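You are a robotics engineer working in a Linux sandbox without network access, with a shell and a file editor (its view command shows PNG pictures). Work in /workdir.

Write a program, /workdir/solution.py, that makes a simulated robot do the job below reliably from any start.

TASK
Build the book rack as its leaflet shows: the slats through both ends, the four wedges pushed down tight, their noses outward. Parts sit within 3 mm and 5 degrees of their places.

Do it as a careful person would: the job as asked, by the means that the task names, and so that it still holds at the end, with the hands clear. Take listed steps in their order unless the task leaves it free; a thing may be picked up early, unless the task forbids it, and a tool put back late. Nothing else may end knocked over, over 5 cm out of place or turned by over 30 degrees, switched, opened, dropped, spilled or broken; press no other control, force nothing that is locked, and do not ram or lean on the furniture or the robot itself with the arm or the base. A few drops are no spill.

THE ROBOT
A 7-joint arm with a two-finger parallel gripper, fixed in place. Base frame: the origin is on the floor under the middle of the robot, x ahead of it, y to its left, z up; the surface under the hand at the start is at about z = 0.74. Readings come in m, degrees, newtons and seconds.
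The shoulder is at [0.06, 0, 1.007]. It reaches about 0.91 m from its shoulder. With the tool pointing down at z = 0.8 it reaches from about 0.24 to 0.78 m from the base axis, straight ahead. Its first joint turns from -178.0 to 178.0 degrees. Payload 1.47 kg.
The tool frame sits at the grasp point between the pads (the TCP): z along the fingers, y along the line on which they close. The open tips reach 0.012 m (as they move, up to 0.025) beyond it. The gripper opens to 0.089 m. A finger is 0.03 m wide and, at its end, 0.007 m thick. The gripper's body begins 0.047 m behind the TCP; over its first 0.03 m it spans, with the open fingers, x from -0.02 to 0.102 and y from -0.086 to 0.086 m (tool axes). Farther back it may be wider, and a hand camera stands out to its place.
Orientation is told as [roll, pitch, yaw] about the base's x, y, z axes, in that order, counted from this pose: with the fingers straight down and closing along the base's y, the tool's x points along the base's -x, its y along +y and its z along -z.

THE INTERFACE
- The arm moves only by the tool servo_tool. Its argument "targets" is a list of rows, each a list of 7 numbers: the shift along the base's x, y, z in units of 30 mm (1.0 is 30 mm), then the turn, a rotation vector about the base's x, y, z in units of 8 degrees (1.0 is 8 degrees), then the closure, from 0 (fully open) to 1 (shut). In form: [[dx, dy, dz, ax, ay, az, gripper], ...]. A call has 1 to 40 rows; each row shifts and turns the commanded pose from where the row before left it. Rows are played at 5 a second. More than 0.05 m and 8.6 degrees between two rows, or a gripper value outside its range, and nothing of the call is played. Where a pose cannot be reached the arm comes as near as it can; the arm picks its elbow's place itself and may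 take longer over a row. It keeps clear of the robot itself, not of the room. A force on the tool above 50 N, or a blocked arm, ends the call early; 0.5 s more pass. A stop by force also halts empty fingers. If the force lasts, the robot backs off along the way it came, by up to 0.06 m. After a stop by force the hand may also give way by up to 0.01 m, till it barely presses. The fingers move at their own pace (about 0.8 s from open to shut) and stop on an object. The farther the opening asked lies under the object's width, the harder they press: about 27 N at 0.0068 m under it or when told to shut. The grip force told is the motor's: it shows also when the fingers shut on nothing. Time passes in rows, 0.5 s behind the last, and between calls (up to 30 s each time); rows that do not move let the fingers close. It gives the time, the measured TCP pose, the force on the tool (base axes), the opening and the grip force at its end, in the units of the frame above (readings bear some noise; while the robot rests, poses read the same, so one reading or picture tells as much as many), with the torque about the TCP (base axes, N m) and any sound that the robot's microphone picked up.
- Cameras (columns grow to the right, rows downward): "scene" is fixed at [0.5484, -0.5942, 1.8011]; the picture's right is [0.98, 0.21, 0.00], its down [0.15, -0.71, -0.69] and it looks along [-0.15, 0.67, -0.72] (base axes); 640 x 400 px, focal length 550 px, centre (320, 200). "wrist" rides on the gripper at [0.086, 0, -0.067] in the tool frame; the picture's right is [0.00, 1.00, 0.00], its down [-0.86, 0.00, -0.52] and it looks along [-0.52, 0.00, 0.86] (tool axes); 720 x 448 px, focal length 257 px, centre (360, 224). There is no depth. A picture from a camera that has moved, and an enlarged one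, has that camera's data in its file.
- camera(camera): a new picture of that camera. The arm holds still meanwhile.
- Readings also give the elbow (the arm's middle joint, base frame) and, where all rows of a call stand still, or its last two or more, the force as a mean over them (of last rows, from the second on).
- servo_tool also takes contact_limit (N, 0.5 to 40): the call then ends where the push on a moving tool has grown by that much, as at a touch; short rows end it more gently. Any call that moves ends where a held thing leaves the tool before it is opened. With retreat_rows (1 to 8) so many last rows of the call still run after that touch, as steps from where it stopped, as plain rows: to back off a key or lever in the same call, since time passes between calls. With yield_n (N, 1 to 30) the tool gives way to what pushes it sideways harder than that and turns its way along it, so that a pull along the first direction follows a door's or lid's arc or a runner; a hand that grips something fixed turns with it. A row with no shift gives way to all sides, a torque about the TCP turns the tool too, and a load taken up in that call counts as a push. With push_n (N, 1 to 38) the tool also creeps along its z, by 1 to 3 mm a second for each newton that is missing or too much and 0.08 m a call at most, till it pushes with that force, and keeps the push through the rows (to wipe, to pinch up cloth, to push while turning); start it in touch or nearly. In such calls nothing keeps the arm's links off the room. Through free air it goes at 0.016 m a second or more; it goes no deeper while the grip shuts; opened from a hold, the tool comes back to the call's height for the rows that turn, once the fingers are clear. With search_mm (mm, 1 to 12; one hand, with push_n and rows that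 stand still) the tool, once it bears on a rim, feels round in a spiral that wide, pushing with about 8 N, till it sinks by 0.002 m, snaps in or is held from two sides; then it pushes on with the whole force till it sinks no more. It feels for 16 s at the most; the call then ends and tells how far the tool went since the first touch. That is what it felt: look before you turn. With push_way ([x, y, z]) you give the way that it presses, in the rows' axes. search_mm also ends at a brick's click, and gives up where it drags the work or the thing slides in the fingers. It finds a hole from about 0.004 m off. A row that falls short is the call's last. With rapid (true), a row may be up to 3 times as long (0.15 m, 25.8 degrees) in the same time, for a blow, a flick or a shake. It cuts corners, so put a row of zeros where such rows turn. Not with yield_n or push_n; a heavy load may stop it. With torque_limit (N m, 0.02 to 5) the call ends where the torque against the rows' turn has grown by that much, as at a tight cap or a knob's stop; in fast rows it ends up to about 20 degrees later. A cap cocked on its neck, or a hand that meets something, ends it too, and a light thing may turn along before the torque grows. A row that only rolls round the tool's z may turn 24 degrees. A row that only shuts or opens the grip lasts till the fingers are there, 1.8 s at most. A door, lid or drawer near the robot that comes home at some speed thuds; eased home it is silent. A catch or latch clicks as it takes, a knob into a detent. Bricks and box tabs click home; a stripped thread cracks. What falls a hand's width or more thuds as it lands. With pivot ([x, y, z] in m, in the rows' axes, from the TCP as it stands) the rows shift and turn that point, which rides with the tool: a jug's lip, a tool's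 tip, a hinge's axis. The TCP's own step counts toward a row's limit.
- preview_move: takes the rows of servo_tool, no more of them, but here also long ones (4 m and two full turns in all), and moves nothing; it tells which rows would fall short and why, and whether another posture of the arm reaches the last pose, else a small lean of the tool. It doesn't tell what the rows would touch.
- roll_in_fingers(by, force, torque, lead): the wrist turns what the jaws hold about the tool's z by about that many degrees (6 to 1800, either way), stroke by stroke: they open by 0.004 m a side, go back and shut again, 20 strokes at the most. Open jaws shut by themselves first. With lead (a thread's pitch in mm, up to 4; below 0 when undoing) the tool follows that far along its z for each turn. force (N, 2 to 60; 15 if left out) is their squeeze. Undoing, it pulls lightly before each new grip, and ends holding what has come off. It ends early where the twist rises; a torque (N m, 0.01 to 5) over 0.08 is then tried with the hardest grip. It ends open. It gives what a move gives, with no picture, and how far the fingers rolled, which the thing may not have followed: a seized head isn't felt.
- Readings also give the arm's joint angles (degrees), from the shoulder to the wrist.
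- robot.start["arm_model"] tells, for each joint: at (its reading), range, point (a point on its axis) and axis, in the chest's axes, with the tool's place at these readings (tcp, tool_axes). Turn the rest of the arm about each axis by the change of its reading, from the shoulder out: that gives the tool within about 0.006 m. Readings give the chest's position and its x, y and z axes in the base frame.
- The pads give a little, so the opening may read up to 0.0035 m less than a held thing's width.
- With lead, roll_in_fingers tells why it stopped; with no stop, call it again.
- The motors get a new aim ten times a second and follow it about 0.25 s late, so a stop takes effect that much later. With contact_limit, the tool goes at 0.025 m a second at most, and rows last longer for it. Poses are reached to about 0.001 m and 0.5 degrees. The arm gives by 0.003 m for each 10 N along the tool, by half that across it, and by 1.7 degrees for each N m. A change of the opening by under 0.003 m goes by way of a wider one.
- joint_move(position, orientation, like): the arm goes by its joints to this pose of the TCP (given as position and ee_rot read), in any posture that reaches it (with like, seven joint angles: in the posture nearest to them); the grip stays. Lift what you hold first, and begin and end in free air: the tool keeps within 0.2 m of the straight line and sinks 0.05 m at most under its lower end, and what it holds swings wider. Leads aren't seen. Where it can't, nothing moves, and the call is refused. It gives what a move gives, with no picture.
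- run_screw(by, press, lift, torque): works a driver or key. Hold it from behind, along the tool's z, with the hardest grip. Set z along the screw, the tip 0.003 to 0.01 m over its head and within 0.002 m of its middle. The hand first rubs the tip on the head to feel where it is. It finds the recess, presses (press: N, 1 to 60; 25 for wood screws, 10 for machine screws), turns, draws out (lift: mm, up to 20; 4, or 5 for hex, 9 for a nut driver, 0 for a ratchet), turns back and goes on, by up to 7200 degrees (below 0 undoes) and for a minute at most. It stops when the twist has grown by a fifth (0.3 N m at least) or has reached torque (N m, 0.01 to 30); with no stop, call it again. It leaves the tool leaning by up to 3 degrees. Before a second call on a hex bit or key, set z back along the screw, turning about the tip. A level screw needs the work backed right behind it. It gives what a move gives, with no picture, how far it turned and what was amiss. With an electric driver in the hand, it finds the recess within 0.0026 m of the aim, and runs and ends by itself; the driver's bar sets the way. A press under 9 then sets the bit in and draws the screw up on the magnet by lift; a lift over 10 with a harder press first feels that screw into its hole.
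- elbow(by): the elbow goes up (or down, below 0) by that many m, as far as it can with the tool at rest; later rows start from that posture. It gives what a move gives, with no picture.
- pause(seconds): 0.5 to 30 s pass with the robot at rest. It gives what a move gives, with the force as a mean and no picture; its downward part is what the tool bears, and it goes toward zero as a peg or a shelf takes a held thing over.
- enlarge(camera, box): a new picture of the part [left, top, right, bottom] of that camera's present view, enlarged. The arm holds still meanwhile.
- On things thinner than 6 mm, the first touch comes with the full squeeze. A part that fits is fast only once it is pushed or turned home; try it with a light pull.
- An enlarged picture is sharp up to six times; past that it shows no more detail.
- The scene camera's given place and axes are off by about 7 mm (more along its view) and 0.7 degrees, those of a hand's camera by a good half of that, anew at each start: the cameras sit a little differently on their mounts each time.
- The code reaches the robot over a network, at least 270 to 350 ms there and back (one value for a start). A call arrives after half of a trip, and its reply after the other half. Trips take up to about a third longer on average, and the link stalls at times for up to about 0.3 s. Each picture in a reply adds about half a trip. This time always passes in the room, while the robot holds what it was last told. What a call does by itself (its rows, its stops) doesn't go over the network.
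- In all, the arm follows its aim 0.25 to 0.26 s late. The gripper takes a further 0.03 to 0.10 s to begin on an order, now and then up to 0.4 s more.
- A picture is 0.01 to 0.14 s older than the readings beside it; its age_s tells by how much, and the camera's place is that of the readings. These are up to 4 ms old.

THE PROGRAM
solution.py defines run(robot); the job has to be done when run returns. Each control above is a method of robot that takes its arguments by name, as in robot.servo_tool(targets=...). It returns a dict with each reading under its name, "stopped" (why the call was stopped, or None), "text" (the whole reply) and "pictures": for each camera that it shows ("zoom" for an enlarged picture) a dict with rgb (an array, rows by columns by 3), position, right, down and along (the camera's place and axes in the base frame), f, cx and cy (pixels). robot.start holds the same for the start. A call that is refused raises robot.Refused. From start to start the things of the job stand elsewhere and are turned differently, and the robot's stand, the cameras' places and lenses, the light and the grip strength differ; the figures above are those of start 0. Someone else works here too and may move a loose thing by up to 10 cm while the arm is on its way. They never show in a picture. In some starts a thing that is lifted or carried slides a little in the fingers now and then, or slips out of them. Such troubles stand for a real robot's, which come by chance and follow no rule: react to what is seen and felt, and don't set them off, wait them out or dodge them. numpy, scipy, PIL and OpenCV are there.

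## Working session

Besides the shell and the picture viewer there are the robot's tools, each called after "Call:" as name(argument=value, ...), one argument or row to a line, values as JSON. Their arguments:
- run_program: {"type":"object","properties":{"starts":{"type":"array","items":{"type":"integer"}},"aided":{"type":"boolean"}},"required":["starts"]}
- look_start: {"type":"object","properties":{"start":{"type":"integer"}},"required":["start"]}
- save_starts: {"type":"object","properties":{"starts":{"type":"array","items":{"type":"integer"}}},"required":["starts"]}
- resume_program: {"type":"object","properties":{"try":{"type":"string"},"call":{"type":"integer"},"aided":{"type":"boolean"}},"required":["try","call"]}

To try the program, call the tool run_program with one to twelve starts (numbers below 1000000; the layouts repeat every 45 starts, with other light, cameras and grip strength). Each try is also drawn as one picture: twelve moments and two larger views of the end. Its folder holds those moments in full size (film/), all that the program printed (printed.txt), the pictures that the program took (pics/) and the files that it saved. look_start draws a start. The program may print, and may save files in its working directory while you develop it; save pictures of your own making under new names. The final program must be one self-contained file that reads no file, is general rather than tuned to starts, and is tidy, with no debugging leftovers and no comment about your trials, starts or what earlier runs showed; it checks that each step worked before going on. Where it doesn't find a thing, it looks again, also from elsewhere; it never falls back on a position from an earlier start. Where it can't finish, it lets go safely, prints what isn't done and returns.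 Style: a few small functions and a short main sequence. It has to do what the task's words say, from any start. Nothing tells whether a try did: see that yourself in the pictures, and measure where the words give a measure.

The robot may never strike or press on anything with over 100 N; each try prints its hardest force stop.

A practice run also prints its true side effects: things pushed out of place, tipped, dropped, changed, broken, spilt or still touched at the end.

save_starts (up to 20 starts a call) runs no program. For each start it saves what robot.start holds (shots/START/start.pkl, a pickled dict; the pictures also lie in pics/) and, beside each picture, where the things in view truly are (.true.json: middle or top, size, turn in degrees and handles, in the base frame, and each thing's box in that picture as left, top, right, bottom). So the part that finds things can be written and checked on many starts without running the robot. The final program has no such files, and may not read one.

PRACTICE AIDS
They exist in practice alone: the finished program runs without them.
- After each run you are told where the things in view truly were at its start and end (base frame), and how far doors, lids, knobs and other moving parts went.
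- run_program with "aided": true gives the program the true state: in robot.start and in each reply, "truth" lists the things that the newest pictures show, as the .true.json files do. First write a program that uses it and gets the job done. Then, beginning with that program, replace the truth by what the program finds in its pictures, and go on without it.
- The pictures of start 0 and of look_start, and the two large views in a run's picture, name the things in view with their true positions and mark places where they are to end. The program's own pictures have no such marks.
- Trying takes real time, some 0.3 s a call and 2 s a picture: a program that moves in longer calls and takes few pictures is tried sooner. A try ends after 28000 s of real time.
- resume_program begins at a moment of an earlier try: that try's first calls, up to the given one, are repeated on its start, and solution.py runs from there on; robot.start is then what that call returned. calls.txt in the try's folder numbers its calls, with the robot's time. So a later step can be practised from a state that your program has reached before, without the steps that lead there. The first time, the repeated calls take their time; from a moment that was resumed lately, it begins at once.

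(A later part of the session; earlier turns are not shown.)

```bash
cd /workdir/dev; cat p3_arm.py; cat hooks.py; cat stub_drop.py
```

```text
# ---------------------------------------------------------------- the arm

DOWN = pose(pitch=180)
SHOULDER_AT = np.array([0.06, 0.0, 1.007])
UPPER_ARM, FOREARM = 0.2977, 0.3511
FULL_OPENING = 0.089
LOOKOUT = 1.09      # a height of the tool that is well clear of everything


class Trouble(Exception):
    """A step went wrong; looking again may mend it."""


class Slip(Trouble):
    """The load has left the fingers."""


class NotFound(Trouble):
    """A thing is not where it was looked for."""


class NoRoom(Trouble):
    """There is no room for a part or for the hand."""


def tool_pose(xyz, yaw, pitch=0, roll=0):
    """The fingers point down; yaw is the heading along which the wrist camera looks."""
    return pose(xyz, roll, pitch, yaw) @ DOWN


def bearing(points):
    return np.degrees(np.arctan2(points[..., 1] - SHOULDER_AT[1], points[..., 0] - SHOULDER_AT[0]))


def radius(points):
    return norm((points - SHOULDER_AT)[..., :2], axis=-1)


def wrist_of(tool):
    return tool[..., :3, 3] - 0.2468 * tool[..., :3, 2]


def wrist_turn(tool):
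    """About what the last joint reads at that pose."""
    return wrap(bearing(wrist_of(tool)) - 180 - yaw_of(tool @ DOWN))


def span_of(tool):
    """From the shoulder to the far end of the forearm."""
    arm, axis = wrist_of(tool) - SHOULDER_AT, tool[..., :3, 2]
    return arm - 0.076 * unit(arm - axis * (arm * axis).sum(-1, keepdims=True))


def reach_left(tool):
    """How much farther out the arm could hold that pose."""
    return UPPER_ARM + FOREARM - norm(span_of(tool), axis=-1)


def wrist_bend(tool):
    """The sine of the angle by which the fingers point below the forearm. Near 0 the wrist turns over."""
    span, axis = span_of(tool), tool[..., :3, 2]
    length = norm(span, axis=-1)
    slope = (np.arccos(((FOREARM ** 2 + length ** 2 - UPPER_ARM ** 2) / (2 * FOREARM * length)).clip(-1, 1))
             - np.arcsin(span[..., 2] / length) + np.radians(12.75))
    return -np.sin(slope) * (axis * unit(span * (1, 1, 0))).sum(-1) - np.cos(slope) * axis[..., 2]


def drawn_in(tool):
    """That pose, or the first one on the way to the robot that is within reach."""
    for _ in range(3):
        tool = pose(min(reach_left(tool) - 0.005, 0) * unit((tool[:3, 3] - SHOULDER_AT) * (1, 1, 0))) @ tool
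    return tool


def coordinates(tool):
    """Place, yaw, pitch and roll of a tool pose, with the yaw wound as the wrist can reach it."""
    roll, pitch, _ = Rotation.from_matrix((tool @ DOWN)[:3, :3]).as_euler("xyz", degrees=True)
    return np.r_[tool[:3, 3], bearing(wrist_of(tool)) - 180 - wrist_turn(tool), pitch, roll]


def difference(goal, frame):
    """The shift, and the turn about the base's axes, that bring a frame to a goal."""
    return np.r_[goal[:3, 3] - frame[:3, 3], untwist(goal @ inv(frame))[3:]]


def moved(frame, six):
    result = twist(six) @ frame
    result[:3, 3] = frame[:3, 3] + six[:3]
    return result


class Arm:
    def __init__(self, robot):
        self.robot, self.reading, self.opening = robot, robot.start, FULL_OPENING
        self.aim = self.tool
        self.mount = inv(self.tool) @ camera_pose(robot.start["pictures"]["wrist"])
        self.lens = Lens()

    @property
    def tool(self):
        return pose(self.reading["position"], *self.reading["ee_rot"]) @ DOWN

    @property
    def gripping(self):
        return self.reading["gripper_force"] > 2

    @property
    def twisted(self):
        return abs(self.reading["joint angles"][2]) > 35

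    def play(self, frames, **limits):
        """Pass through the frames; tells whether one of the limits ended that early."""
        rows = [[*map(float, difference(b, a) / ([0.03] * 3 + [8] * 3)), 1 - self.opening / FULL_OPENING]
                for a, b in zip([self.aim] + frames, frames)]
        for first in range(0, len(rows), 40):
            try:
                self.reading = self.robot.servo_tool(targets=rows[first:first + 40], **limits)
            except self.robot.Refused as refusal:
                self.aim = self.tool
                raise Trouble(f"a move was refused: {refusal}") from None
            stopped = self.reading["stopped"] or ("out of reach" if "out of reach" in self.reading["text"] else "")
            if stopped:
                self.aim = self.tool
                if limits and "as much as was asked" in stopped:
                    return True
                raise Slip("it slipped out of the fingers") if "left the tool" in stopped else Trouble(stopped)
        self.aim = self.tool if "push_n" in limits else frames[-1]
        return False

    def follow(self, path, speed=0.2, rest=0, **limits):
        """Go along a path of coordinates, easing in and out, then stand still for some rows."""
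        steps = np.diff(path, axis=0)
        rows = np.cumsum(np.r_[0, np.maximum(5 * norm(steps[:, :3], axis=1) / speed, norm(steps[:, 3:], axis=1) / 8.3)])
        count = int(1.57 * rows[-1]) + 1
        times = rows[-1] * np.r_[(1 - np.cos(np.pi * np.arange(1, count + 1) / count)) / 2, np.ones(rest)]
        path = np.transpose([np.interp(times, rows, column) for column in np.transpose(path)])
        return self.play([drawn_in(tool_pose(c[:3], *c[3:])) for c in path], **limits)

    def move(self, goal, speed=0.2, rest=0, **limits):
        return self.follow([coordinates(self.aim), coordinates(goal)], speed, rest, **limits)

    def rise(self, by, speed=0.1, **limits):
        return self.move(shift(z=by) @ self.aim, speed, **limits)

    def swing(self, goal):
        """Rise, go there through free air and arrive with the arm untwisted."""
        with contextlib.suppress(Trouble):
            self.rise(max(LOOKOUT - self.aim[2, 3], 0), 0.2)
        like = [bearing(wrist_of(goal)), 0, 0, 100, 0, 80, wrist_turn(goal)]
        turn = Rotation.from_matrix((goal @ DOWN)[:3, :3]).as_euler("xyz", degrees=True)
        try:
            self.reading = self.robot.joint_move(position=goal[:3, 3].tolist(), orientation=turn.tolist(),
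                                                 like=list(map(float, like)))
            self.aim = self.tool
        except self.robot.Refused:
            self.move(goal)

    def settle(self, goal, tolerance=(1, 1, 1), tip=(0, 0, 0)):
        """Take out what friction in the joints leaves between a point that rides on the tool and its goal.

        The tolerance is in mm along the tool's axes. It does not push on against what is in the way.
        """
        for attempt in range(9):
            if norm(self.reading["wrist_force"]) > 8:
                return
            error, miss = difference(goal, self.tool), place(goal, tip) - place(self.tool, tip)
            if norm(error[3:]) > 0.6 and attempt < 2:
                self.play([moved(self.aim, error * np.repeat([0.6, 1], 3))])
            elif (np.abs(miss @ goal[:3, :3]) > np.array(tolerance) * MM).any():
                self.play([pose(0.6 * miss) @ self.aim])
            else:
                return

    def go(self, goal, *precision):
        self.move(goal, 0.06)
        self.settle(goal, *precision)

    def set_opening(self, opening):
        self.opening = float(np.clip(opening, 0, FULL_OPENING))
        self.play([self.aim] * 2)

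    def view(self, picture):
        tool = camera_pose(picture) @ inv(self.mount)
        return View(picture, self.lens, tool, [(hand_solid(self.reading["width"], camera=False), tool)])

    def wide_view(self):
        return self.view(self.robot.camera(camera="wrist")["pictures"]["wrist"])

    def close_view(self, points):
        """An enlarged picture of the part of the wrist camera's view that holds those points."""
        wide = self.robot.start["pictures"]["wrist"]
        size = np.array(wide["rgb"].shape[1::-1])
        local = place(inv(self.tool @ self.mount @ self.lens.error), points)
        pixels = np.clip(wide["f"] * local[:, :2] / local[:, 2:].clip(0.01) + size / 2, 0, size)
        half = size / 2 * np.clip((np.ptp(pixels, axis=0) / size).max() * 1.1, 1 / 6, 1)
        middle = np.clip((pixels.min(0) + pixels.max(0)) / 2, half, size - half)
        box = [int(round(edge)) for edge in np.r_[middle - half, middle + half]]
        return self.view(self.robot.enlarge(camera="wrist", box=box)["pictures"]["zoom"])

    def facing(self, target, distance, yaw, down, pitch=0):
        """The tool pose that has the camera so far from the target, looking so many degrees down at it."""
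        tool = tool_pose(np.zeros(3), yaw, pitch)
        eye = target - distance * pose(pitch=down, yaw=yaw)[:3, 0]
        return tool_pose(eye - (tool @ self.mount)[:3, 3], yaw, pitch)
"""dev only: logging wrappers around core"""
import sys,pickle,builtins,time,traceback,functools
sys.path.insert(0,'/workdir/dev')
import core,viz,warnings; warnings.simplefilter('ignore')
from core import *
_f=open('log.txt','w')
def log(*a): builtins.print(*a,file=_f,flush=True)
def both(*a): log('PRINT',*a); builtins.print(*a)
core.print=both
SC=np.array([1e3,1e3,1e3,1,1,1])
def fmt(x,p=1): return np.array2string(np.asarray(x,float),precision=p,suppress_small=True,max_line_width=200,separator=' ').replace('  ',' ').replace('  ',' ')
def pf(f): return fmt(np.r_[f[:3,3]*1e3,Rotation.from_matrix(f[:3,:3]).as_euler('xyz',degrees=True)])
class St: n=0; calls=0; job=None; depth=0; truth=None; pics=[]
class Proxy:
    def __init__(s,r): s.r=r; s.start=r.start; s.Refused=r.Refused
    def __getattr__(s,k):
        f=getattr(s.r,k)
        def g(**a):
            St.calls+=1
            try: r=f(**a)
            except s.Refused as e: log('REFUSED',k,str(e)[:300]); raise
            if r.get('truth'): St.truth=r['truth']
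            if k in('servo_tool','joint_move'):
                lim={x[:4]:y for x,y in a.items() if x not in('targets','position','orientation','like','push_way')}
                snd=[l for l in r['text'].split('\n') if 'sound' in l or 'heard' in l or 'thud' in l]
                if (lim and lim.get('cont')!=6) or r['stopped'] or snd or (k=='joint_move' and St.calls<5) or norm(r['wrist_force'])>5 or 'out of reach' in r['text']:
                    log('   c%d t%.0f'%(St.calls,r['time_s']),k[:5],len(a.get('targets',[])),lim,'at',fmt(np.array(r['position'])*1e3),r['ee_rot'],'F',r['wrist_force'],r.get('mean force',''),'w',r['width'],(r['stopped'] or '').replace('the force on the tool changed by as much as was asked','TOUCH')[:90].split('; the comm')[0],*snd, r['joint angles'] if k=='joint_move' else '')
            return r
        return g
_fi=Fit.__init__
def fi(f,shape,guess,views,spread,*a,**k):
    _fi(f,shape,guess,views,spread,*a,**k)
    if len(views)>2: St.sv.append('%s %.2f'%(shape.name.split()[-1],f.score)); return
    St.n+=1
    log('   fit',St.n,shape.name,'%.2f'%f.score,'off',fmt(untwist(inv(guess)@f.pose)*SC),'pose',pf(f.pose))
    if shape is HELD_WEDGE: v=views[0]; pickle.dump((cv2.imencode('.jpg',v.rgb,[1,95])[1],v.told,v.f,v.centre,v.tool,v.lens.error,v.lens.tint,guess),open('held%03d.pkl'%St.n,'wb'))
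    if f.lines: cv2.imwrite('fit%03d.jpg'%St.n,viz.overlay(f,0,label=str(St.n)),[1,80])
    else: cv2.imwrite('fit%03d.jpg'%St.n,views[0].rgb[...,::-1])
Fit.__init__=fi; St.sv=[]
def trace(cls,name,after=None):
    f=getattr(cls,name)
    def g(s,*a,**k):
        St.job=s if cls is not Arm else St.job
        d=[x.name if isinstance(x,Shape) else pf(x) if getattr(x,'shape',0)==(4,4) else x for x in a if not isinstance(x,(list,View,Grip))]
        log(' '*St.depth+'>',name,*d,'c%d'%St.calls); St.depth+=1
        try: r=f(s,*a,**k)
        finally: St.depth-=1
        if after: after(s,r)
        return r
    setattr(cls,name,g)
def surveyed(j,r):
    log('   survey',*St.sv,'| t%.0f'%j.arm.reading['time_s']); St.sv=[]
    log('   ends',*map(pf,j.ends),'slats',*map(pf,j.slats),'wedges',len(j.wedges))
_S=Survey.__init__
def si(s,views,*a):
    St.pics.append((St.calls,[(v.rgb,v.told,v.f,v.centre,v.tool) for v in views],views[0].lens.error.copy()))
    if St.keep: pickle.dump(St.pics[-1],open('survey%d.pkl'%St.calls,'wb'))
    _S(s,views,*a)
Survey.__init__=si; St.keep=True
def state(j):
    N=lambda k:(k[0] is SLAT,*k[1:])
    return dict(site=j.site,ends=j.ends,holes=j.holes,fitted={N(k):v for k,v in j.fitted.items()},error=j.arm.lens.error,closure=1-j.arm.opening/FULL_OPENING,mount=j.arm.mount,tint=j.arm.lens.tint)
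_la=Job.look_around
def la(j,*a):
    pickle.dump(state(j),open('state%d.pkl'%St.calls,'wb')); return _la(j,*a)
Job.look_around=la
trace(Job,'look_around',surveyed)
trace(Job,'calibrate',lambda j,r:log('   lens',fmt(untwist(j.arm.lens.error)*SC,2)))
trace(Job,'press',lambda j,r:None)
for n in 'stand_first_end fit_slat fit_wedge fit_second_end tighten let_go push_slat retrieve_wedge insert_wedge find_fallen_wedge stow feed free move_rack uncover restand'.split(): trace(Job,n)
trace(Hand,'pick',lambda j,r:log('   held: width',j.arm.reading['width'],'grip',j.arm.reading['gripper_force'],pf(j.held)))
trace(Hand,'draw_wedge',lambda j,r:log('   drawn',j.arm.reading['mean force'])); trace(Hand,'carry'); trace(Hand,'put')
_rt=core.route
def rt(start,goal,body,*a):
    p=_rt(start,goal,body,*a); log('   route z %.0f..%.0f..%.0f'%(p[0,2]*1e3,p[:,2].max()*1e3,p[-1,2]*1e3),'goal',fmt(coordinates(goal)*SC),'turn %.0f'%(p[-1,3]-p[0,3]),'bend %.0f'%(1e3*norm(p[20,:2]-(p[0,:2]+p[-1,:2])/2)));return p
core.route=rt
_bt=core.bare_tenon
def bt(v,s): r=_bt(v,s); log('   bare %.1f'%(r*1e3)); return r
core.bare_tenon=bt
def go(robot):
    try: core.run(Proxy(robot))
    except Stop: pass
    except Exception: log(traceback.format_exc()); builtins.print('CRASH',traceback.format_exc()[-300:])

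def resume(robot,run,call,step,start):
    """continue from the look_around that began after that call"""
    st=pickle.load(open(f'/workdir/runs/{run}/state{call}.pkl','rb'))
    s0=pickle.load(open(f'/workdir/shots/{start}/start.pkl','rb'))
    robot.start['pictures']=s0['pictures']; j=Job(Proxy(robot))
    j.site,j.ends,j.holes=st['site'],st['ends'],st['holes']; j.fitted={(SLAT if k[0] else WEDGE,*k[1:]):v for k,v in st['fitted'].items()}
    j.arm.lens.error,j.arm.opening,j.arm.mount,j.arm.lens.tint=st['error'],(1-st['closure'])*FULL_OPENING,st['mount'],st['tint']
    j.arm.lens.calibrated=True; j.survey=type("S",(),{"table":False})
    return j

_ps=Job.push_slat
def ps(j,side,out):
    arm=j.arm; mv=arm.move
    def ft():
        R=j.carried[:3,:3]; r=arm.reading
        return np.r_[np.array(r['wrist_force'])@R, np.array(r['ft_torque'])@R*100]
    base=ft()
    log('   base',fmt(base),'w',arm.reading['width'],arm.reading['gripper_force'],'slat',pf(inv(seat(j.rack,side))@j.carried))
    def move(*a,**k):
        r=mv(*a,**k); log('   ft',fmt(ft()-base),'w',arm.reading['width'],arm.reading['gripper_force'],'slat',pf(inv(seat(j.rack,side))@j.carried)); return r
    arm.move=move
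    try: return _ps(j,side,out)
    finally: del arm.move
Job.push_slat=ps
_so=Arm.set_opening
def so(a,o):
    _so(a,o)
    if .039<o<.043 and o!=.04: log('   opening %.1f -> %.1f F %.1f'%(o*1e3,a.reading['width']*1e3,a.reading['gripper_force']))
Arm.set_opening=so
trace(Job,'park')
class Stop(Exception): pass
def until(name):
    def stop(*a): raise Stop()
    setattr(Job,name,stop)

trace(Job,'park_wedge'); trace(Job,'study_wedge',lambda j,r:log('   studied',*St.sv,pf(r)) or St.sv.clear())
_cb=core.cream_body
def cb(views,centre,things):
    pts=_cb(views,centre,things); St.sv.clear()
    names={id(v):k for k,v in vars(core).items() if isinstance(v,Shape)}
    pickle.dump(([(v.rgb,v.told,v.f,v.centre,v.tool) for v in views],views[0].lens.error,views[0].lens.tint,centre,[(names[id(s)],f) for s,f in things]),open('study%d.pkl'%St.calls,'wb'))
    log('   cream',len(pts),'c%d'%St.calls); return pts
core.cream_body=cb
def drops(shape,seed):
    """let the load go at a random place of its first carry in each step"""
    rng=np.random.default_rng(seed); armed=set(); _tr=Hand.travel
    def travel(j,goal,*a,**k):
        key=(j.count(SLAT),j.count(WEDGE))
        if j.load is not shape or key in armed or (shape is WEDGE and j.grip is not WEDGE_GRIP): return _tr(j,goal,*a,**k)
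        armed.add(key); arm=j.arm; play=arm.play; share=rng.uniform(.12,.95)
        def cut(frames,**lim):
            if len(frames)<9 or norm(frames[-1][:2,3]-arm.aim[:2,3])<.03: return play(frames,**lim)
            frames=frames[:40]; n=int(share*len(frames)); frames=frames[:n+4]
            rows=[[*map(float,difference(b,a)/([.03]*3+[8]*3)),1-(arm.opening if i<n-1 else j.grip.width+.008)/FULL_OPENING] for i,(a,b) in enumerate(zip([arm.aim]+frames,frames))]
            arm.reading=arm.robot.servo_tool(targets=rows); arm.aim=arm.tool; arm.opening=j.grip.width+.008
            log('   DROP at %.2f'%share,pf(frames[n]@j.held)); raise Slip('dropped on purpose')
        arm.play=cut
        try: return _tr(j,goal,*a,**k)
        finally: del arm.play
    Hand.travel=travel

def go_on(robot,table,steps=1):
    """table: (run,call,step index); the one whose calls.txt time matches is taken"""
    import re
    t=robot.start['time_s']
    def when(run,call):
        for l in open(f'/workdir/runs/{run}/calls.txt'):
            m=re.match(r'\s*(\d+)\D+([\d.]+)',l)
            if m and int(m[1])==call: return float(m[2])
    run,call,k=min(table,key=lambda r:abs(when(*r[:2])-t)); log('resume',run,call,t,when(run,call))
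    job=resume(robot,run,call,k,int(run.split('start')[1])%45)
    S=[(job.calibrate,),(job.stand_first_end,),(job.fit_slat,-1),(job.fit_slat,1),(job.fit_wedge,0,-1),(job.fit_wedge,0,1),(job.fit_second_end,),(job.fit_wedge,1,-1),(job.fit_wedge,1,1),(job.tighten,)]
    try:
      for step,*d in S[k:k+steps]:
        for attempt in range(1,5):
            try: job.look_around(attempt); job.straighten_rack(); step(*d); break
            except Trouble as e: both(step.__name__,d,e); job.let_go(e)
        else: return both('failed')
      both('done')
    except Exception: log(traceback.format_exc()); builtins.print('CRASH',traceback.format_exc()[-300:])
import sys; sys.path.insert(0,'/workdir/dev')
import hooks
def run(robot):
    hooks.drops(hooks.WEDGE,int(abs(robot.start['pictures']['scene']['position'][0])*1e5)); hooks.go(robot)
```

Call:
run_program(
  starts=[163,208,166,165,164,207,204,161,160,158],
)

```text
start 163: the program ran to its end; ended at 1369 s after 672 calls; force stops 0; side effects: none; picture: runs/066_start163/film.png
truly, at the start (base frame, m): rack end middle [0.24, 0.298, 0.802], turned -156.0 degrees; rack end middle [0.426, 0.214, 0.811], turned -36.0 degrees; slat middle [0.199, 0.555, 0.746], turned 47.0 degrees; slat middle [0.098, 0.571, 0.767], turned 44.0 degrees; wedge middle [0.52, 0.051, 0.782], turned -22.0 degrees; wedge middle [0.54, 0.102, 0.782], turned -22.0 degrees; wedge middle [0.561, 0.153, 0.782], turned -22.0 degrees; wedge middle [0.581, 0.204, 0.782], turned -22.0 degrees; wedge board middle [0.494, 0.169, 0.759], turned -22.0 degrees
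truly, at the end (base frame, m): rack end middle [0.33, 0.46, 0.802], turned -17.0 degrees; rack end middle [0.5, 0.407, 0.802], turned -17.0 degrees; slat middle [0.405, 0.402, 0.785], turned -17.0 degrees; slat middle [0.425, 0.465, 0.785], turned -17.0 degrees; wedge middle [0.3, 0.435, 0.793], turned 163.0 degrees; wedge middle [0.32, 0.498, 0.793], turned 163.0 degrees; wedge middle [0.53, 0.431, 0.793], turned -17.0 degrees; wedge middle [0.51, 0.369, 0.793], turned -17.0 degrees; book rack leaflet middle [0.501, 0.714, 0.873], turned -63.0 degrees; wedge board middle [0.494, 0.168, 0.759], turned -21.0 degrees
the first end: an end is not where it was
the first slat: an end is not where it was
the second wedge: it slipped out of the fingers
the second wedge: it slipped out of the fingers
The rack is built.

start 208: the program ran to its end; ended at 1044 s after 517 calls; force stops 0; side effects: none; picture: runs/066_start208/film.png
truly, at the start (base frame, m): rack end middle [0.24, 0.298, 0.802], turned -156.0 degrees; rack end middle [0.426, 0.214, 0.811], turned -36.0 degrees; slat middle [0.199, 0.555, 0.746], turned 47.0 degrees; slat middle [0.098, 0.571, 0.767], turned 44.0 degrees; wedge middle [0.52, 0.051, 0.782], turned -22.0 degrees; wedge middle [0.54, 0.102, 0.782], turned -22.0 degrees; wedge middle [0.561, 0.153, 0.782], turned -22.0 degrees; wedge middle [0.581, 0.204, 0.782], turned -22.0 degrees; wedge board middle [0.494, 0.169, 0.759], turned -22.0 degrees; book rack leaflet middle [0.501, 0.714, 0.873], turned -63.0 degrees
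truly, at the end (base frame, m): rack end middle [0.347, 0.459, 0.802], turned -19.0 degrees; rack end middle [0.515, 0.401, 0.802], turned -19.0 degrees; slat middle [0.42, 0.399, 0.785], turned 161.0 degrees; slat middle [0.442, 0.461, 0.785], turned -19.0 degrees; wedge middle [0.316, 0.435, 0.793], turned 161.0 degrees; wedge middle [0.337, 0.497, 0.793], turned 161.0 degrees; wedge middle [0.546, 0.425, 0.793], turned -19.0 degrees; wedge middle [0.524, 0.362, 0.793], turned -19.0 degrees; book rack leaflet middle [0.501, 0.714, 0.873], turned -63.0 degrees; wedge board middle [0.493, 0.168, 0.759], turned -22.0 degrees
finding the parts: an end is not where it was
the first slat: the slat does not go into its mortise
The rack is built.

start 166: the program ran to its end; ended at 872 s after 442 calls; force stops 0; side effects: none; picture: runs/066_start166/film.png
truly, at the start (base frame, m): rack end middle [0.246, 0.265, 0.802], turned -145.0 degrees; rack end middle [0.33, 0.423, 0.802], turned -78.0 degrees; slat middle [0.096, 0.556, 0.767], turned 61.0 degrees; slat middle [0.169, 0.516, 0.767], turned 61.0 degrees; wedge middle [0.552, 0.013, 0.782], turned -41.0 degrees; wedge middle [0.588, 0.055, 0.782], turned -41.0 degrees; wedge middle [0.624, 0.096, 0.782], turned -41.0 degrees; wedge middle [0.66, 0.138, 0.782], turned -41.0 degrees; book rack leaflet middle [0.554, 0.59, 0.873], turned -57.0 degrees
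truly, at the end (base frame, m): rack end middle [0.421, 0.368, 0.802], turned -62.0 degrees; rack end middle [0.337, 0.525, 0.802], turned -62.0 degrees; slat middle [0.408, 0.462, 0.785], turned -62.0 degrees; slat middle [0.35, 0.431, 0.785], turned -62.0 degrees; wedge middle [0.298, 0.528, 0.793], turned 118.0 degrees; wedge middle [0.356, 0.559, 0.793], turned 118.0 degrees; wedge middle [0.46, 0.365, 0.793], turned -62.0 degrees; wedge middle [0.403, 0.334, 0.793], turned -62.0 degrees; book rack leaflet middle [0.554, 0.59, 0.873], turned -57.0 degrees; slat board middle [0.133, 0.536, 0.75], turned -29.0 degrees
the first end: an end is not where it was
The rack is built.

start 165: the program ran to its end; ended at 845 s after 440 calls; force stops 0; side effects: none; picture: runs/066_start165/film.png
truly, at the start (base frame, m): rack end middle [0.37, 0.329, 0.802], turned 121.0 degrees; rack end middle [0.524, 0.204, 0.807], turned 104.0 degrees; slat middle [0.272, 0.452, 0.75], turned 61.0 degrees; slat middle [0.234, 0.557, 0.767], turned 41.0 degrees; wedge middle [0.6, 0.009, 0.782], turned -49.0 degrees; wedge middle [0.642, 0.045, 0.782], turned -49.0 degrees; wedge middle [0.683, 0.081, 0.782], turned -49.0 degrees; wedge middle [0.724, 0.118, 0.782], turned -49.0 degrees; wedge board middle [0.631, 0.125, 0.759], turned -49.0 degrees
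truly, at the end (base frame, m): rack end middle [0.342, 0.262, 0.802], turned 72.0 degrees; rack end middle [0.398, 0.431, 0.802], turned 72.0 degrees; slat middle [0.401, 0.336, 0.785], turned 72.0 degrees; slat middle [0.339, 0.357, 0.785], turned 72.0 degrees; wedge middle [0.366, 0.231, 0.793], turned -108.0 degrees; wedge middle [0.304, 0.252, 0.793], turned -108.0 degrees; wedge middle [0.373, 0.461, 0.793], turned 72.0 degrees; wedge middle [0.435, 0.441, 0.793], turned 72.0 degrees; slat board middle [0.206, 0.589, 0.75], turned -49.0 degrees; wedge board middle [0.631, 0.126, 0.759], turned -49.0 degrees; book rack leaflet middle [0.589, 0.685, 0.873], turned -57.0 degrees
The rack is built.

start 164: the program ran to its end; ended at 1051 s after 544 calls; force stops 0; side effects: none; picture: runs/066_start164/film.png
truly, at the start (base frame, m): rack end middle [0.423, 0.285, 0.802], turned 151.0 degrees; rack end middle [0.644, 0.242, 0.811], turned -72.0 degrees; slat middle [0.269, 0.58, 0.767], turned 63.0 degrees; slat middle [0.344, 0.542, 0.767], turned 63.0 degrees; wedge middle [0.633, 0.052, 0.782], turned -45.0 degrees; wedge middle [0.672, 0.091, 0.782], turned -45.0 degrees; wedge middle [0.711, 0.13, 0.782], turned -45.0 degrees; wedge middle [0.749, 0.169, 0.782], turned -45.0 degrees; wedge board middle [0.656, 0.17, 0.759], turned -45.0 degrees; slat board middle [0.306, 0.561, 0.75], turned -27.0 degrees; book rack leaflet middle [0.711, 0.586, 0.873], turned -48.0 degrees
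truly, at the end (base frame, m): rack end middle [0.432, 0.252, 0.802], turned 77.0 degrees; rack end middle [0.472, 0.425, 0.802], turned -103.0 degrees; slat middle [0.42, 0.346, 0.785], turned 77.0 degrees; slat middle [0.484, 0.331, 0.785], turned 77.0 degrees; wedge middle [0.459, 0.223, 0.793], turned -103.0 degrees; wedge middle [0.395, 0.238, 0.793], turned -103.0 degrees; wedge middle [0.444, 0.453, 0.793], turned 77.0 degrees; wedge middle [0.508, 0.439, 0.793], turned 77.0 degrees; wedge board middle [0.654, 0.171, 0.759], turned -45.0 degrees; slat board middle [0.306, 0.561, 0.75], turned -27.0 degrees; book rack leaflet middle [0.711, 0.586, 0.873], turned -48.0 degrees
the second slat: the slat is not home
the second slat: the slat is not home
The rack is built.

start 207: the program ran to its end; ended at 905 s after 460 calls; force stops 0; side effects: none; picture: runs/066_start207/film.png
truly, at the start (base frame, m): rack end middle [0.226, 0.471, 0.802], turned -129.0 degrees; rack end middle [0.408, 0.349, 0.807], turned -15.0 degrees; slat middle [0.024, 0.68, 0.767], turned 47.0 degrees; slat middle [0.385, 0.574, 0.746], turned -59.0 degrees; wedge middle [0.496, 0.16, 0.782], turned -50.0 degrees; wedge middle [0.538, 0.196, 0.782], turned -50.0 degrees; wedge middle [0.58, 0.231, 0.782], turned -50.0 degrees; wedge middle [0.622, 0.267, 0.782], turned -50.0 degrees
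truly, at the end (base frame, m): rack end middle [0.247, 0.495, 0.802], turned -51.0 degrees; rack end middle [0.359, 0.357, 0.802], turned -51.0 degrees; slat middle [0.278, 0.405, 0.785], turned 129.0 degrees; slat middle [0.329, 0.447, 0.785], turned 129.0 degrees; wedge middle [0.398, 0.361, 0.793], turned -51.0 degrees; wedge middle [0.347, 0.319, 0.793], turned -51.0 degrees; wedge middle [0.209, 0.491, 0.793], turned 129.0 degrees; wedge middle [0.259, 0.532, 0.793], turned 129.0 degrees; wedge board middle [0.528, 0.276, 0.759], turned -50.0 degrees; book rack leaflet middle [0.544, 0.732, 0.873], turned -47.0 degrees; slat board middle [0.055, 0.652, 0.75], turned -43.0 degrees
finding the parts: an end is not where it was
The rack is built.

start 204: the program ran to its end; ended at 1209 s after 596 calls; force stops 0; side effects: none; picture: runs/066_start204/film.png
truly, at the start (base frame, m): rack end middle [0.457, 0.557, 0.802], turned -104.0 degrees; rack end middle [0.692, 0.29, 0.811], turned 158.0 degrees; slat middle [0.223, 0.673, 0.767], turned 47.0 degrees; slat middle [0.285, 0.616, 0.767], turned 47.0 degrees; wedge middle [0.691, 0.069, 0.782], turned -39.0 degrees; wedge middle [0.725, 0.112, 0.782], turned -39.0 degrees; wedge middle [0.759, 0.155, 0.782], turned -39.0 degrees; wedge middle [0.794, 0.198, 0.782], turned -39.0 degrees
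truly, at the end (base frame, m): rack end middle [0.303, 0.454, 0.802], turned -38.0 degrees; rack end middle [0.443, 0.344, 0.802], turned 142.0 degrees; slat middle [0.393, 0.426, 0.785], turned -38.0 degrees; slat middle [0.353, 0.373, 0.785], turned -38.0 degrees; wedge middle [0.266, 0.441, 0.793], turned 142.0 degrees; wedge middle [0.306, 0.493, 0.793], turned 142.0 degrees; wedge middle [0.48, 0.358, 0.793], turned -38.0 degrees; wedge middle [0.439, 0.305, 0.793], turned -38.0 degrees; slat board middle [0.254, 0.645, 0.75], turned -43.0 degrees
the second slat: it slipped out of the fingers
the second end: an end is not where it was
the fourth wedge: it slipped out of the fingers
The rack is built.

start 161: the program ran to its end; ended at 880 s after 444 calls; force stops 0; side effects: none; picture: runs/066_start161/film.png
truly, at the start (base frame, m): rack end middle [0.447, 0.448, 0.802], turned -150.0 degrees; rack end middle [0.523, 0.304, 0.807], turned 134.0 degrees; slat middle [0.069, 0.661, 0.767], turned 45.0 degrees; slat middle [0.206, 0.315, 0.746], turned 120.0 degrees; wedge middle [0.518, 0.039, 0.782], turned -37.0 degrees; wedge middle [0.551, 0.083, 0.782], turned -37.0 degrees; wedge middle [0.584, 0.127, 0.782], turned -37.0 degrees; wedge middle [0.617, 0.171, 0.782], turned -37.0 degrees; wedge board middle [0.524, 0.16, 0.759], turned -37.0 degrees
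truly, at the end (base frame, m): rack end middle [0.318, 0.346, 0.802], turned -59.0 degrees; rack end middle [0.227, 0.499, 0.802], turned 121.0 degrees; slat middle [0.301, 0.44, 0.785], turned 121.0 degrees; slat middle [0.244, 0.406, 0.785], turned 121.0 degrees; wedge middle [0.187, 0.5, 0.793], turned 121.0 degrees; wedge middle [0.245, 0.535, 0.793], turned 121.0 degrees; wedge middle [0.357, 0.345, 0.793], turned -59.0 degrees; wedge middle [0.301, 0.311, 0.793], turned -59.0 degrees; slat board middle [0.099, 0.631, 0.75], turned -45.0 degrees; book rack leaflet middle [0.559, 0.668, 0.873], turned -43.0 degrees
The rack is built.

start 160: the program ran to its end; ended at 1095 s after 564 calls; force stops 0; side effects: none; picture: runs/066_start160/film.png
truly, at the start (base frame, m): rack end middle [0.465, 0.519, 0.802], turned 113.0 degrees; rack end middle [0.252, 0.446, 0.802], turned -16.0 degrees; slat middle [0.104, 0.755, 0.767], turned 45.0 degrees; slat middle [0.18, 0.622, 0.751], turned 45.0 degrees; wedge middle [0.532, 0.161, 0.782], turned -39.0 degrees; wedge middle [0.567, 0.204, 0.782], turned -39.0 degrees; wedge middle [0.601, 0.247, 0.782], turned -39.0 degrees; wedge middle [0.635, 0.29, 0.782], turned -39.0 degrees
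truly, at the end (base frame, m): rack end middle [0.337, 0.339, 0.802], turned 74.0 degrees; rack end middle [0.385, 0.51, 0.802], turned -106.0 degrees; slat middle [0.33, 0.433, 0.785], turned 74.0 degrees; slat middle [0.393, 0.415, 0.785], turned 74.0 degrees; wedge middle [0.363, 0.309, 0.793], turned -106.0 degrees; wedge middle [0.3, 0.327, 0.793], turned -106.0 degrees; wedge middle [0.36, 0.539, 0.793], turned 74.0 degrees; wedge middle [0.423, 0.521, 0.793], turned 74.0 degrees; wedge board middle [0.541, 0.281, 0.759], turned -39.0 degrees; book rack leaflet middle [0.592, 0.758, 0.873], turned -56.0 degrees
the first slat: the slat does not go into its mortise
The rack is built.

start 158: the program ran to its end; ended at 896 s after 445 calls; force stops 0; side effects: none; picture: runs/066_start158/film.png
truly, at the start (base frame, m): rack end middle [0.307, 0.461, 0.802], turned -154.0 degrees; rack end middle [0.446, 0.114, 0.807], turned 101.0 degrees; slat middle [0.109, 0.621, 0.767], turned 44.0 degrees; slat middle [0.16, 0.367, 0.751], turned -67.0 degrees; wedge middle [0.568, 0.001, 0.782], turned -43.0 degrees; wedge middle [0.605, 0.041, 0.782], turned -43.0 degrees; wedge middle [0.642, 0.082, 0.782], turned -43.0 degrees; wedge middle [0.68, 0.122, 0.782], turned -43.0 degrees; wedge board middle [0.586, 0.12, 0.759], turned -43.0 degrees
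truly, at the end (base frame, m): rack end middle [0.504, 0.354, 0.802], turned -38.0 degrees; rack end middle [0.364, 0.464, 0.802], turned 142.0 degrees; slat middle [0.414, 0.383, 0.785], turned -38.0 degrees; slat middle [0.454, 0.435, 0.785], turned -38.0 degrees; wedge middle [0.541, 0.367, 0.793], turned -38.0 degrees; wedge middle [0.5, 0.315, 0.793], turned -38.0 degrees; wedge middle [0.327, 0.452, 0.793], turned 142.0 degrees; wedge middle [0.367, 0.503, 0.793], turned 142.0 degrees; book rack leaflet middle [0.592, 0.632, 0.873], turned -42.0 degrees; wedge board middle [0.585, 0.121, 0.759], turned -43.0 degrees; slat board middle [0.138, 0.591, 0.75], turned -46.0 degrees
The rack is built.
```

```bash
cd /workdir; ls -d runs/066*; cat solution.py; cp dev/core.py /tmp/core_066.py; grep -n "PRINT" runs/066_start{163,208,164,160,204}/log.txt
```

```text
runs/066_start158
runs/066_start160
runs/066_start161
runs/066_start163
runs/066_start164
runs/066_start165
runs/066_start166
runs/066_start204
runs/066_start207
runs/066_start208
import sys
sys.path.insert(0,'/workdir/dev')
import hooks
def run(robot): hooks.go(robot)
runs/066_start163/log.txt:58:PRINT the first end: an end is not where it was
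runs/066_start163/log.txt:110:PRINT the first slat: an end is not where it was
runs/066_start163/log.txt:233:PRINT the second wedge: it slipped out of the fingers
runs/066_start163/log.txt:283:PRINT the second wedge: it slipped out of the fingers
runs/066_start163/log.txt:484:PRINT The rack is built.
runs/066_start208/log.txt:25:PRINT finding the parts: an end is not where it was
runs/066_start208/log.txt:93:PRINT the first slat: the slat does not go into its mortise
runs/066_start208/log.txt:380:PRINT The rack is built.
runs/066_start164/log.txt:116:PRINT the second slat: the slat is not home
runs/066_start164/log.txt:135:PRINT the second slat: the slat is not home
runs/066_start164/log.txt:406:PRINT The rack is built.
runs/066_start160/log.txt:76:PRINT the first slat: the slat does not go into its mortise
runs/066_start160/log.txt:402:PRINT The rack is built.
runs/066_start204/log.txt:86:PRINT the second slat: it slipped out of the fingers
runs/066_start204/log.txt:213:PRINT the second end: an end is not where it was
runs/066_start204/log.txt:345:PRINT the fourth wedge: it slipped out of the fingers
runs/066_start204/log.txt:448:PRINT The rack is built.
```

```bash
cd /workdir; awk '/> fit_slat -1/{f=1} f{print} /> fit_slat 1/{if(f) exit}' runs/066_start208/log.txt | cut -c1-220 | head -90
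```

```text
> fit_slat -1 c92
 > stand_first_end c92
 > pick a slat [ 199.3 554.8 747.8 -1.3 0.2 -132.8] c92
  > free [ 199.3 554.8 747.8 -1.3 0.2 -132.8] c92
   route z 1090..1090..921 goal [208.3 561.3 869.2 47. -10.2 5.4] turn 182 bend 0
   fit 34 a slat 0.82 off [-1.1 -0.2 0.4 -0.2 0.3 0. ] pose [198.7 553.8 748.2 1.2 0.1 47.3]
   opening 40.3 -> 42.3 F 7.1
   opening 40.7 -> 42.3 F 7.5
   opening 41.1 -> 42.3 F 3.3
   held: width 0.0423 grip 3.3 [ 14.5 0. 19.3 180. -10. 180. ]
 > carry [ 361. 413.4 846.3 0. -8. -147.1] c101
   route z 792..869..869 goal [ 354.4 409.1 869.1 -147.1 -18.  0. ] turn -194 bend 57
   fit 35 a slat 0.68 off [ 0.4 -0.1 -1.5 -0.1 -0.3 -0.6] pose [ 360.6 413.2 844.6 -0.2 -8.4 -147.7]
   fit 36 an end 0.71 off [ 0.1 0. 0. -0. 0. 0. ] pose [180.7 371.9 741.3 -0. 0. 32.9]
   fit 37 a slat 0.74 off [ 0.1 -0. 0.1 -0.1 0. -0. ] pose [ 336.8 433.1 785.6 -0.2 -0.2 -147.3]
   base [-0.4 0.4 -1.2 0.8 -0.5 0. ] w 0.0423 3.2 slat [-60.5 1.9 1.1 -0. 0.7 -0.7]
 > push_slat -1 0.06 c109
   ft [ 0.4 -0.1 1. -0.3 1.4 3. ] w 0.0422 3.1 slat [-29. 2.2 0.3 0.1 0.7 -0.6]
   fit 38 a slat 0.77 off [-0. 0.1 -0.7 -0. -0.9 0.4] pose [ 298.9 406.5 785.6 0. -0.2 -147.4]
   bare 43.0
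   ft [ 0.3 -0.2 1. -3.9 1.3 0. ] w 0.0422 3.1 slat [-58.8 1.6 0.1 -0. -0.3 -0.2]
PRINT the first slat: the slat does not go into its mortise
> let_go the slat does not go into its mortise c113
 > put [198.7 553.8 748.2 0. 0. 47.3] c113
  > carry [198.7 553.8 748.2 0. 0. 47.3] c113
   route z 911..911..795 goal [ 191.4 545.8 771.6 -132.5 -8.8 0.1] turn 15 bend 98
   fit 39 a slat 0.78 off [-0.3 0. 0.2 0.1 -0.3 0.1] pose [199.5 553.6 772.1 0. -0.1 47.1]
   c118 t278 servo 4 {'cont': 3} at [193. 546.3 769.8] [0.1, -9.0, -132.8] F [0.0, 0.5, 0.1]  w 0.0422 stopped in row 4: TOUCH 
> look_around 1 c122
   survey end 0.65 end 0.65 holder 0.50 slat 0.74 slat 0.69 slat 0.74 slat 0.74 slat 0.74 slat 0.69 slat 0.68 slat 0.48 board 0.62 | t307
   ends [170.9 364.5 741.2 0. 0. 28.4] [425.8 213.9 749.9 0. 0. 144.1] slats [199.8 553.5 747.6 0.9 -0. 47.2] [ 98. 571.2 767.9 -0.7 -0.1 44.3] wedges 4
> fit_slat -1 c135
 > stand_first_end c135
  > free [ 199.8 553.5 747.6 -0.9 0. -132.8] c135
  > free [ 98. 571.2 767.9 0.7 0.1 -135.7] c135
  > pick an end [170.9 364.5 741.2 0. 0. 28.4] c135
   route z 1090..1090..917 goal [ 170.9 364.5 899.2 -241.6 -0.  0. ] turn -107 bend 0
   fit 40 an end 0.64 off [-0.1 -0.1 -0. -0. 0. -0.2] pose [170.9 364.3 741.2 -0. 0. 28.2]
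   held: width 0.0182 grip 28.6 [ 0. -0. 83. 180. 0. -90.]
  > put [356. 456. 740. 0. 0. -19.] c142
   > carry [356. 456. 740. 0. 0. -19.] c142
   route z 852..852..847 goal [ 356. 456. 823. -109. -0. 0.] turn 133 bend 0
   fit 41 an end 0.60 off [ 0.1 -0. -0.1 -0.4 -0.1 -0. ] pose [356.5 455.6 763.9 -0.5 0.1 -19.3]
   c147 t346 servo 4 {'cont': 3} at [356.8 455.7 824.8] [0.0, 0.3, -108.8] F [-0.8, -0.2, -1.9]  w 0.0182 stopped in row 4: TOUCH 
   fit 42 an end 0.65 off [-0.3 0.2 -0.7 -0.2 0.1 0. ] pose [356.9 456.3 740.9 -0.3 0. -18.8]
 > pick a slat [ 199.8 553.5 747.6 -0.9 0. -132.8] c151
  > free [ 199.8 553.5 747.6 -0.9 0. -132.8] c151
   route z 920..920..919 goal [ 192.6 545.3 869.1 -132.7 -9.9 -0.9] turn -24 bend 0
   fit 43 a slat 0.82 off [-0.3 0.3 0.2 0.4 0.3 -0. ] pose [ 200.2 553.5 747.8 -0.5 0.4 -132.9]
   opening 40.3 -> 41.8 F 8.0
   opening 40.7 -> 41.8 F 7.5
   opening 41.1 -> 41.8 F 3.3
   held: width 0.0418 grip 3.3 [ 14.5 0. 19.3 180. -10. 180. ]
 > carry [501.5 341. 846.1 0.3 -8. 161.2] c160
   route z 793..876..869 goal [ 494.1 343.6 869. -198.9 -18.  0.3] turn -66 bend 184
   fit 44 a slat 0.64 off [ 0.3 -0.1 -1.2 -0. -0.4 -0. ] pose [501. 341.3 844.8 0.1 -8.2 161.2]
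   fit 45 an end 0.71 off [-0.2 0.1 0.1 0.1 -0. 0.2] pose [356.7 456.5 741.1 -0.1 0. -18.6]
   fit 46 a slat 0.74 off [0.1 0.1 0.2 0. 0.2 0. ] pose [501.1 372.1 786.2 0.2 0.3 161.2]
   base [ 0.1 -0.4 -0.5 -0.7 -1.3 3. ] w 0.0418 3.1 slat [-60.6 1.7 2.1 -0.3 1. -0.8]
 > push_slat -1 0.06 c168
   ft [ 0.2 1.1 -0.1 1.3 -0.6 0. ] w 0.0418 2.7 slat [-28.2 0.9 0.6 -0.2 0.9 -0.8]
   fit 47 a slat 0.68 off [ 0. 0. -0.2 -0. -0.8 0. ] pose [457.1 386.9 786.5 -0.1 0.1 160.6]
   bare 28.8
   ft [-0.5 0.6 0.5 -2.2 0.3 -2. ] w 0.0418 2.9 slat [-15.3 1.5 0.3 -0.3 0.1 -0.8]
   fit 48 a slat 0.64 off [-0.1 0. -0. 0. -0.1 -0. ] pose [444.7 390.5 786.3 -0.1 -0. 160.6]
   bare 15.5
   ft [-0.5 0.4 0.4 -0.2 -2.2 -4. ] w 0.0418 3.1 slat [ 3.5 1.2 -0.6 -0.2 -0. -0.8]
   fit 49 a slat 0.56 off [-0. 0. -0.2 0. -0.5 -0.1] pose [427. 396.9 785.2 -0. -0.5 160.5]
   bare 0.5
   route z 918..941..941 goal [ 381.9 447.8 941.1 -199.5 10.  0. ] turn -0 bend 0
   fit 50 an end 0.72 off [ 0.8 0.1 0.1 0. 0. -0.4] pose [354.4 457.6 741.1 -0.1 0. -19.9]
   fit 51 a slat 0.81 off [-0.3 0.1 -0.5 0. -0.7 -0.1] pose [427.1 396.6 784.8 -0.1 -1.3 160.4]
> look_around 0 c183
   survey end 0.64 end 0.65 holder 0.51 slat 0.71 board 0.63 | t424
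   ends [354.1 457.7 741.3 0. 0. -19.8] [425.8 213.9 750.1 0. 0. 144.2] slats [ 97.8 571.2 767.9 -0.7 -0.1 44.2] wedges 4
> fit_slat 1 c196
```

```bash
cd /workdir; sed -n 56,80p runs/066_start160/log.txt | cut -c1-220; echo; sed -n 88,160p runs/066_start164/log.txt | cut -c1-220
```

```text
 > pick a slat [ 179.7 620.8 751.8 -1.6 -0.2 -134.5] c66
  > free [ 179.7 620.8 751.8 -1.6 -0.2 -134.5] c66
   route z 1090..1090..917 goal [190.7 631.2 870.9 45.5 0.2 1.6] turn 181 bend 0
   fit 27 a slat 0.65 off [ 0.5 -0.1 -0.1 0.1 -0.1 -0.2] pose [180.2 621.1 751.7 1.7 0. 45.4]
   opening 40.3 -> 43.6 F 7.1
   opening 40.7 -> 43.6 F 6.9
   opening 41.1 -> 43.6 F 7.0
   opening 40.3 -> 43.6 F 7.4
   held: width 0.0436 grip 7.4 [ 15. 0. 19.2 180. 0. 180. ]
 > carry [270.3 314.4 846.4 -0. -8. 137.2] c76
   route z 802..889..867 goal [ 261.4 322.7 867.5 -222.8 -8. -0. ] turn -268 bend 98
   fit 28 a slat 0.53 off [-0. -0.3 -4. -0. -1. -0.1] pose [270.6 315.1 842.7 0. -8.7 137.2]
   fit 29 an end 0.66 off [ 2.1 -0.3 -0.1 -0. 0. 0.7] pose [186.9 477.3 741.3 -0. 0. -42.2]
   fit 30 a slat 0.58 off [ 0. 0. 0.7 -0. -0.2 0.1] pose [285.5 342.4 786.3 0.1 -0.1 137.8]
   base [ 0.5 0.2 -1.5 1.4 -1.4 -4. ] w 0.0436 7.0 slat [-60.5 2. 2.5 -0.3 1. -0.9]
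 > push_slat -1 0.06 c89
   ft [-1.4 -0.1 1. -2.2 0.8 4. ] w 0.0433 6.7 slat [-28.9 1.9 2.2 -0.3 1. -0.9]
   fit 31 a slat 0.60 off [-0.1 0.1 -0.1 0. -0.4 -0.1] pose [250.3 372.3 788.6 -0. 0.6 136.9]
   bare 49.5
   ft [-0.1 -0.4 0.7 -0.1 -1.4 3. ] w 0.0433 6.9 slat [-59.5 2.7 2. -0.3 0.6 -0.9]
PRINT the first slat: the slat does not go into its mortise
> let_go the slat does not go into its mortise c93
 > put [180.2 621.1 751.7 0. 0. 45.4] c93
  > carry [180.2 621.1 751.7 0. 0. 45.4] c93
   route z 910..910..805 goal [ 169.2 609.7 773.9 -134.6 1.6 0. ] turn 88 bend 160

   ends [428.4 248.3 740. 0. 0. 76.2] [643.7 242.4 748.4 0. 0. -72.3] slats [268.7 581.1 768.1 0. -0.1 63.4] wedges 4
> fit_slat 1 c111
 > pick a slat [ 268.7 581.1 768.1 -0.  0.1 -116.6] c111
  > free [ 268.7 581.1 768.1 -0.  0.1 -116.6] c111
   route z 1090..1090..916 goal [ 262. 567.6 887.2 -116.6 0.1 -0. ] turn 18 bend 0
   fit 40 a slat 0.74 off [ 0.9 0.8 0. -0.2 0.4 -0.1] pose [ 269. 579.9 768.1 -0.3 0.5 -116.7]
   opening 40.3 -> 42.0 F 4.4
   held: width 0.042 grip 4.4 [ 15. 0. 19.2 180. 0. 180. ]
 > carry [ 408.8 432.3 845.  0. -8. -103.8] c118
   route z 804..866..866 goal [ 405.9 420.5 866.1 -103.8 -8.  0. ] turn 13 bend 0
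   fit 41 a slat 0.68 off [ 0.4 0.4 -1.2 -0. -0. -0. ] pose [ 409.8 431.6 844. -0.1 -8. -104.2]
   fit 42 an end 0.76 off [-1.4 -0.8 0.1 0. -0. 0.2] pose [428.8 246.7 740. 0. -0. 76.4]
   fit 43 a slat 0.70 off [ 0. 0.1 0.1 0. -0.2 0. ] pose [ 435.6 413.8 785.7 -0.2 -0. -103.9]
   base [ 0.3 -0.1 -0.8 1.7 -2.7 -2. ] w 0.042 4.5 slat [-60.4 -0.8 1.9 -0.4 0.9 0.2]
 > push_slat 1 0.06 c126
   ft [ 0.5 0.3 -0.4 1.1 -0.8 9. ] w 0.042 4.5 slat [-28.4 -0.7 0.6 -0.4 0.9 0.2]
   fit 44 a slat 0.61 off [-0.1 0. -0.2 0. -1. -0. ] pose [ 423.3 369.1 785.5 -0.5 -0.1 -103.3]
   bare 28.5
   ft [-1.4 0.2 0.2 -0.7 2.9 4. ] w 0.042 4.2 slat [-15. -0.5 -0.1 -0.5 -0.1 0.2]
   fit 45 a slat 0.57 off [ 0. -0. 0.3 0. -0.7 -0.1] pose [ 420.5 356. 785.4 -0.5 -0.8 -103.5]
   bare 13.3
   ft [-0.7 0.3 -1.7 0. 4.1 3. ] w 0.042 4.3 slat [-15.1 0.2 2.5 -0.1 0.4 0.1]
   ft [-1.6 0.5 -0.1 1.2 3.4 8. ] w 0.042 4.5 slat [ 2.6 -0.2 2.2 -0.1 0.4 0.2]
   fit 46 a slat 0.52 off [-0.1 0. -0.5 0. 0.4 -0. ] pose [ 416.2 338.5 786.7 -0.2 0.7 -103.4]
   bare 2.8
   route z 916..940..940 goal [ 435.5 274.1 940. -103.4 10.  0. ] turn -0 bend 0
   fit 47 an end 0.72 off [-2.4 0.7 0.1 0. -0.1 1.2] pose [427.3 242.7 740.1 0. -0.1 77.8]
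   fit 48 a slat 0.70 off [-0.1 -1.1 -2.8 -0.1 -2.4 0.2] pose [ 416. 339. 783.9 -0.2 -1.6 -103.1]
PRINT the second slat: the slat is not home
> let_go the slat is not home c142
> look_around 1 c144
   survey end 0.51 end 0.56 holder 0.48 slat 0.59 slat 0.59 slat 0.60 slat 0.59 board 0.56 | t297
   ends [426.8 244.2 739.5 0. 0. 77.8] [643.8 242.4 748. 0. 0. -72.3] slats [415.5 339.3 782.8 -0.9 0.9 76.9] wedges 4
> fit_slat 1 c157
 > pick a slat [ 415.5 339.3 782.8 0.9 -0.9 -103.1] c157
   route z 1090..1090..926 goal [ 411.9 325.1 902.2 -103.1 -0.9 0.9] turn 32 bend 0
   fit 49 a slat 0.74 off [ 0.2 0.8 1.5 -0.1 0. -0.1] pose [ 416.2 339. 784.3 0.7 -0.9 -103.2]
   opening 40.3 -> 42.0 F 2.8
   held: width 0.042 grip 2.8 [ 15. 0. 19.2 180. 0. 180. ]
   base [ 0.5 -0.2 0.8 0.6 -2.9 2. ] w 0.042 2.5 slat [-1.8 -0.1 0.5 0.3 0.7 0.3]
 > push_slat 1 0.0016000851867448707 c168
   ft [-1.2 0.4 0.4 -3.4 6.4 -2.1] w 0.042 1.9 slat [ 2.5 -0.6 0.1 0.1 0.8 0.5]
   fit 50 a slat 0.51 off [-0.6 0.6 -1. 0. -1.9 -0.2] pose [ 412.6 336.4 783.6 0. -1. -101.9]
   bare 2.5
   route z 916..940..940 goal [ 433.1 271. 939.5 -101.9 10.  0. ] turn -0 bend 0
   fit 51 an end 0.70 off [-1.7 0.3 0.2 0. -0.1 -0.3] pose [426.3 240.1 739.8 0. -0.1 77.8]
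   fit 52 a slat 0.71 off [-0.7 -0.3 -0.1 -0. -1.3 0.2] pose [ 412.8 337.1 783.5 0.1 -2.4 -101.7]
PRINT the second slat: the slat is not home
> let_go the slat is not home c177
> look_around 2 c179
   survey end 0.48 end 0.54 holder 0.49 slat 0.57 slat 0.58 slat 0.58 slat 0.57 board 0.54 | t362
   ends [425.8 241.4 740. 0. 0. 78.1] [644.1 242.7 748.2 0. 0. -72.1] slats [412.4 337.2 782.8 -2. 0.9 78.1] wedges 4
> fit_slat 1 c196
 > pick a slat [ 412.4 337.2 782.8 2. -0.9 -101.9] c196
   route z 1090..1090..920 goal [ 409.5 327. 904.5 -102.2 -10.9 2.1] turn 33 bend 0
   fit 53 a slat 0.76 off [ 0.5 0.9 1.6 0.1 -0.4 -0.1] pose [ 413.2 336.5 784.5 2.1 -1.3 -102. ]
   opening 40.3 -> 42.1 F 4.5
   held: width 0.0421 grip 4.5 [ 14.5 0. 19.3 180. -10. 180. ]
   base [ 1.3 -0.4 -1.5 2.6 2.6 -5. ] w 0.0421 4.9 slat [-2.3 0. 0.8 0.1 0.8 0.2]
 > push_slat 1 0.0019376028592782424 c209
   ft [-2.3 0.1 1.8 -3. -0.6 7. ] w 0.0421 4.4 slat [2.6 0.1 0.9 0.2 0.8 0.3]
   fit 54 a slat 0.53 off [ 0.6 0.5 -0.6 0.1 -1.1 -0.2] pose [ 411.5 332. 785.4 0.2 -0.3 -101.9]
   bare -0.5
   route z 918..940..940 goal [ 432.1 267.2 940. -101.9 10.  0. ] turn -1 bend 0
   fit 55 an end 0.71 off [ 0.5 1. 0.1 0. -0. 0.5] pose [425.1 238.6 740.1 0. -0. 78.7]
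   fit 56 a slat 0.70 off [-0.6 -0.8 -1.9 -0.1 -1.7 0.2] pose [ 411.2 332.8 783.5 0.2 -2. -101.7]
> look_around 0 c218
   survey end 0.53 end 0.53 holder 0.49 board 0.58 | t424
   ends [424.8 239.8 739.9 0. 0. 78.7] [643.9 242.3 748.4 0. 0. -72.3] slats wedges 4
> fit_wedge 0 -1 c231
   route z 1090..1090..918 goal [ 450.9 201.9 883.9 -281.3 -0.  0. ] turn -146 bend 0
   fit 57 an end 0.69 off [-0.8 -0.7 0.2 -0.1 0. -0.2] pose [425.4 238.9 740.1 -0.1 0. 78.6]
   fit 58 a wedge 0.24 off [-0.7 0.1 2.8 0.2 0.1 0. ] pose [ 456.1 224.2 827.8 0.2 0. -101.4]
```

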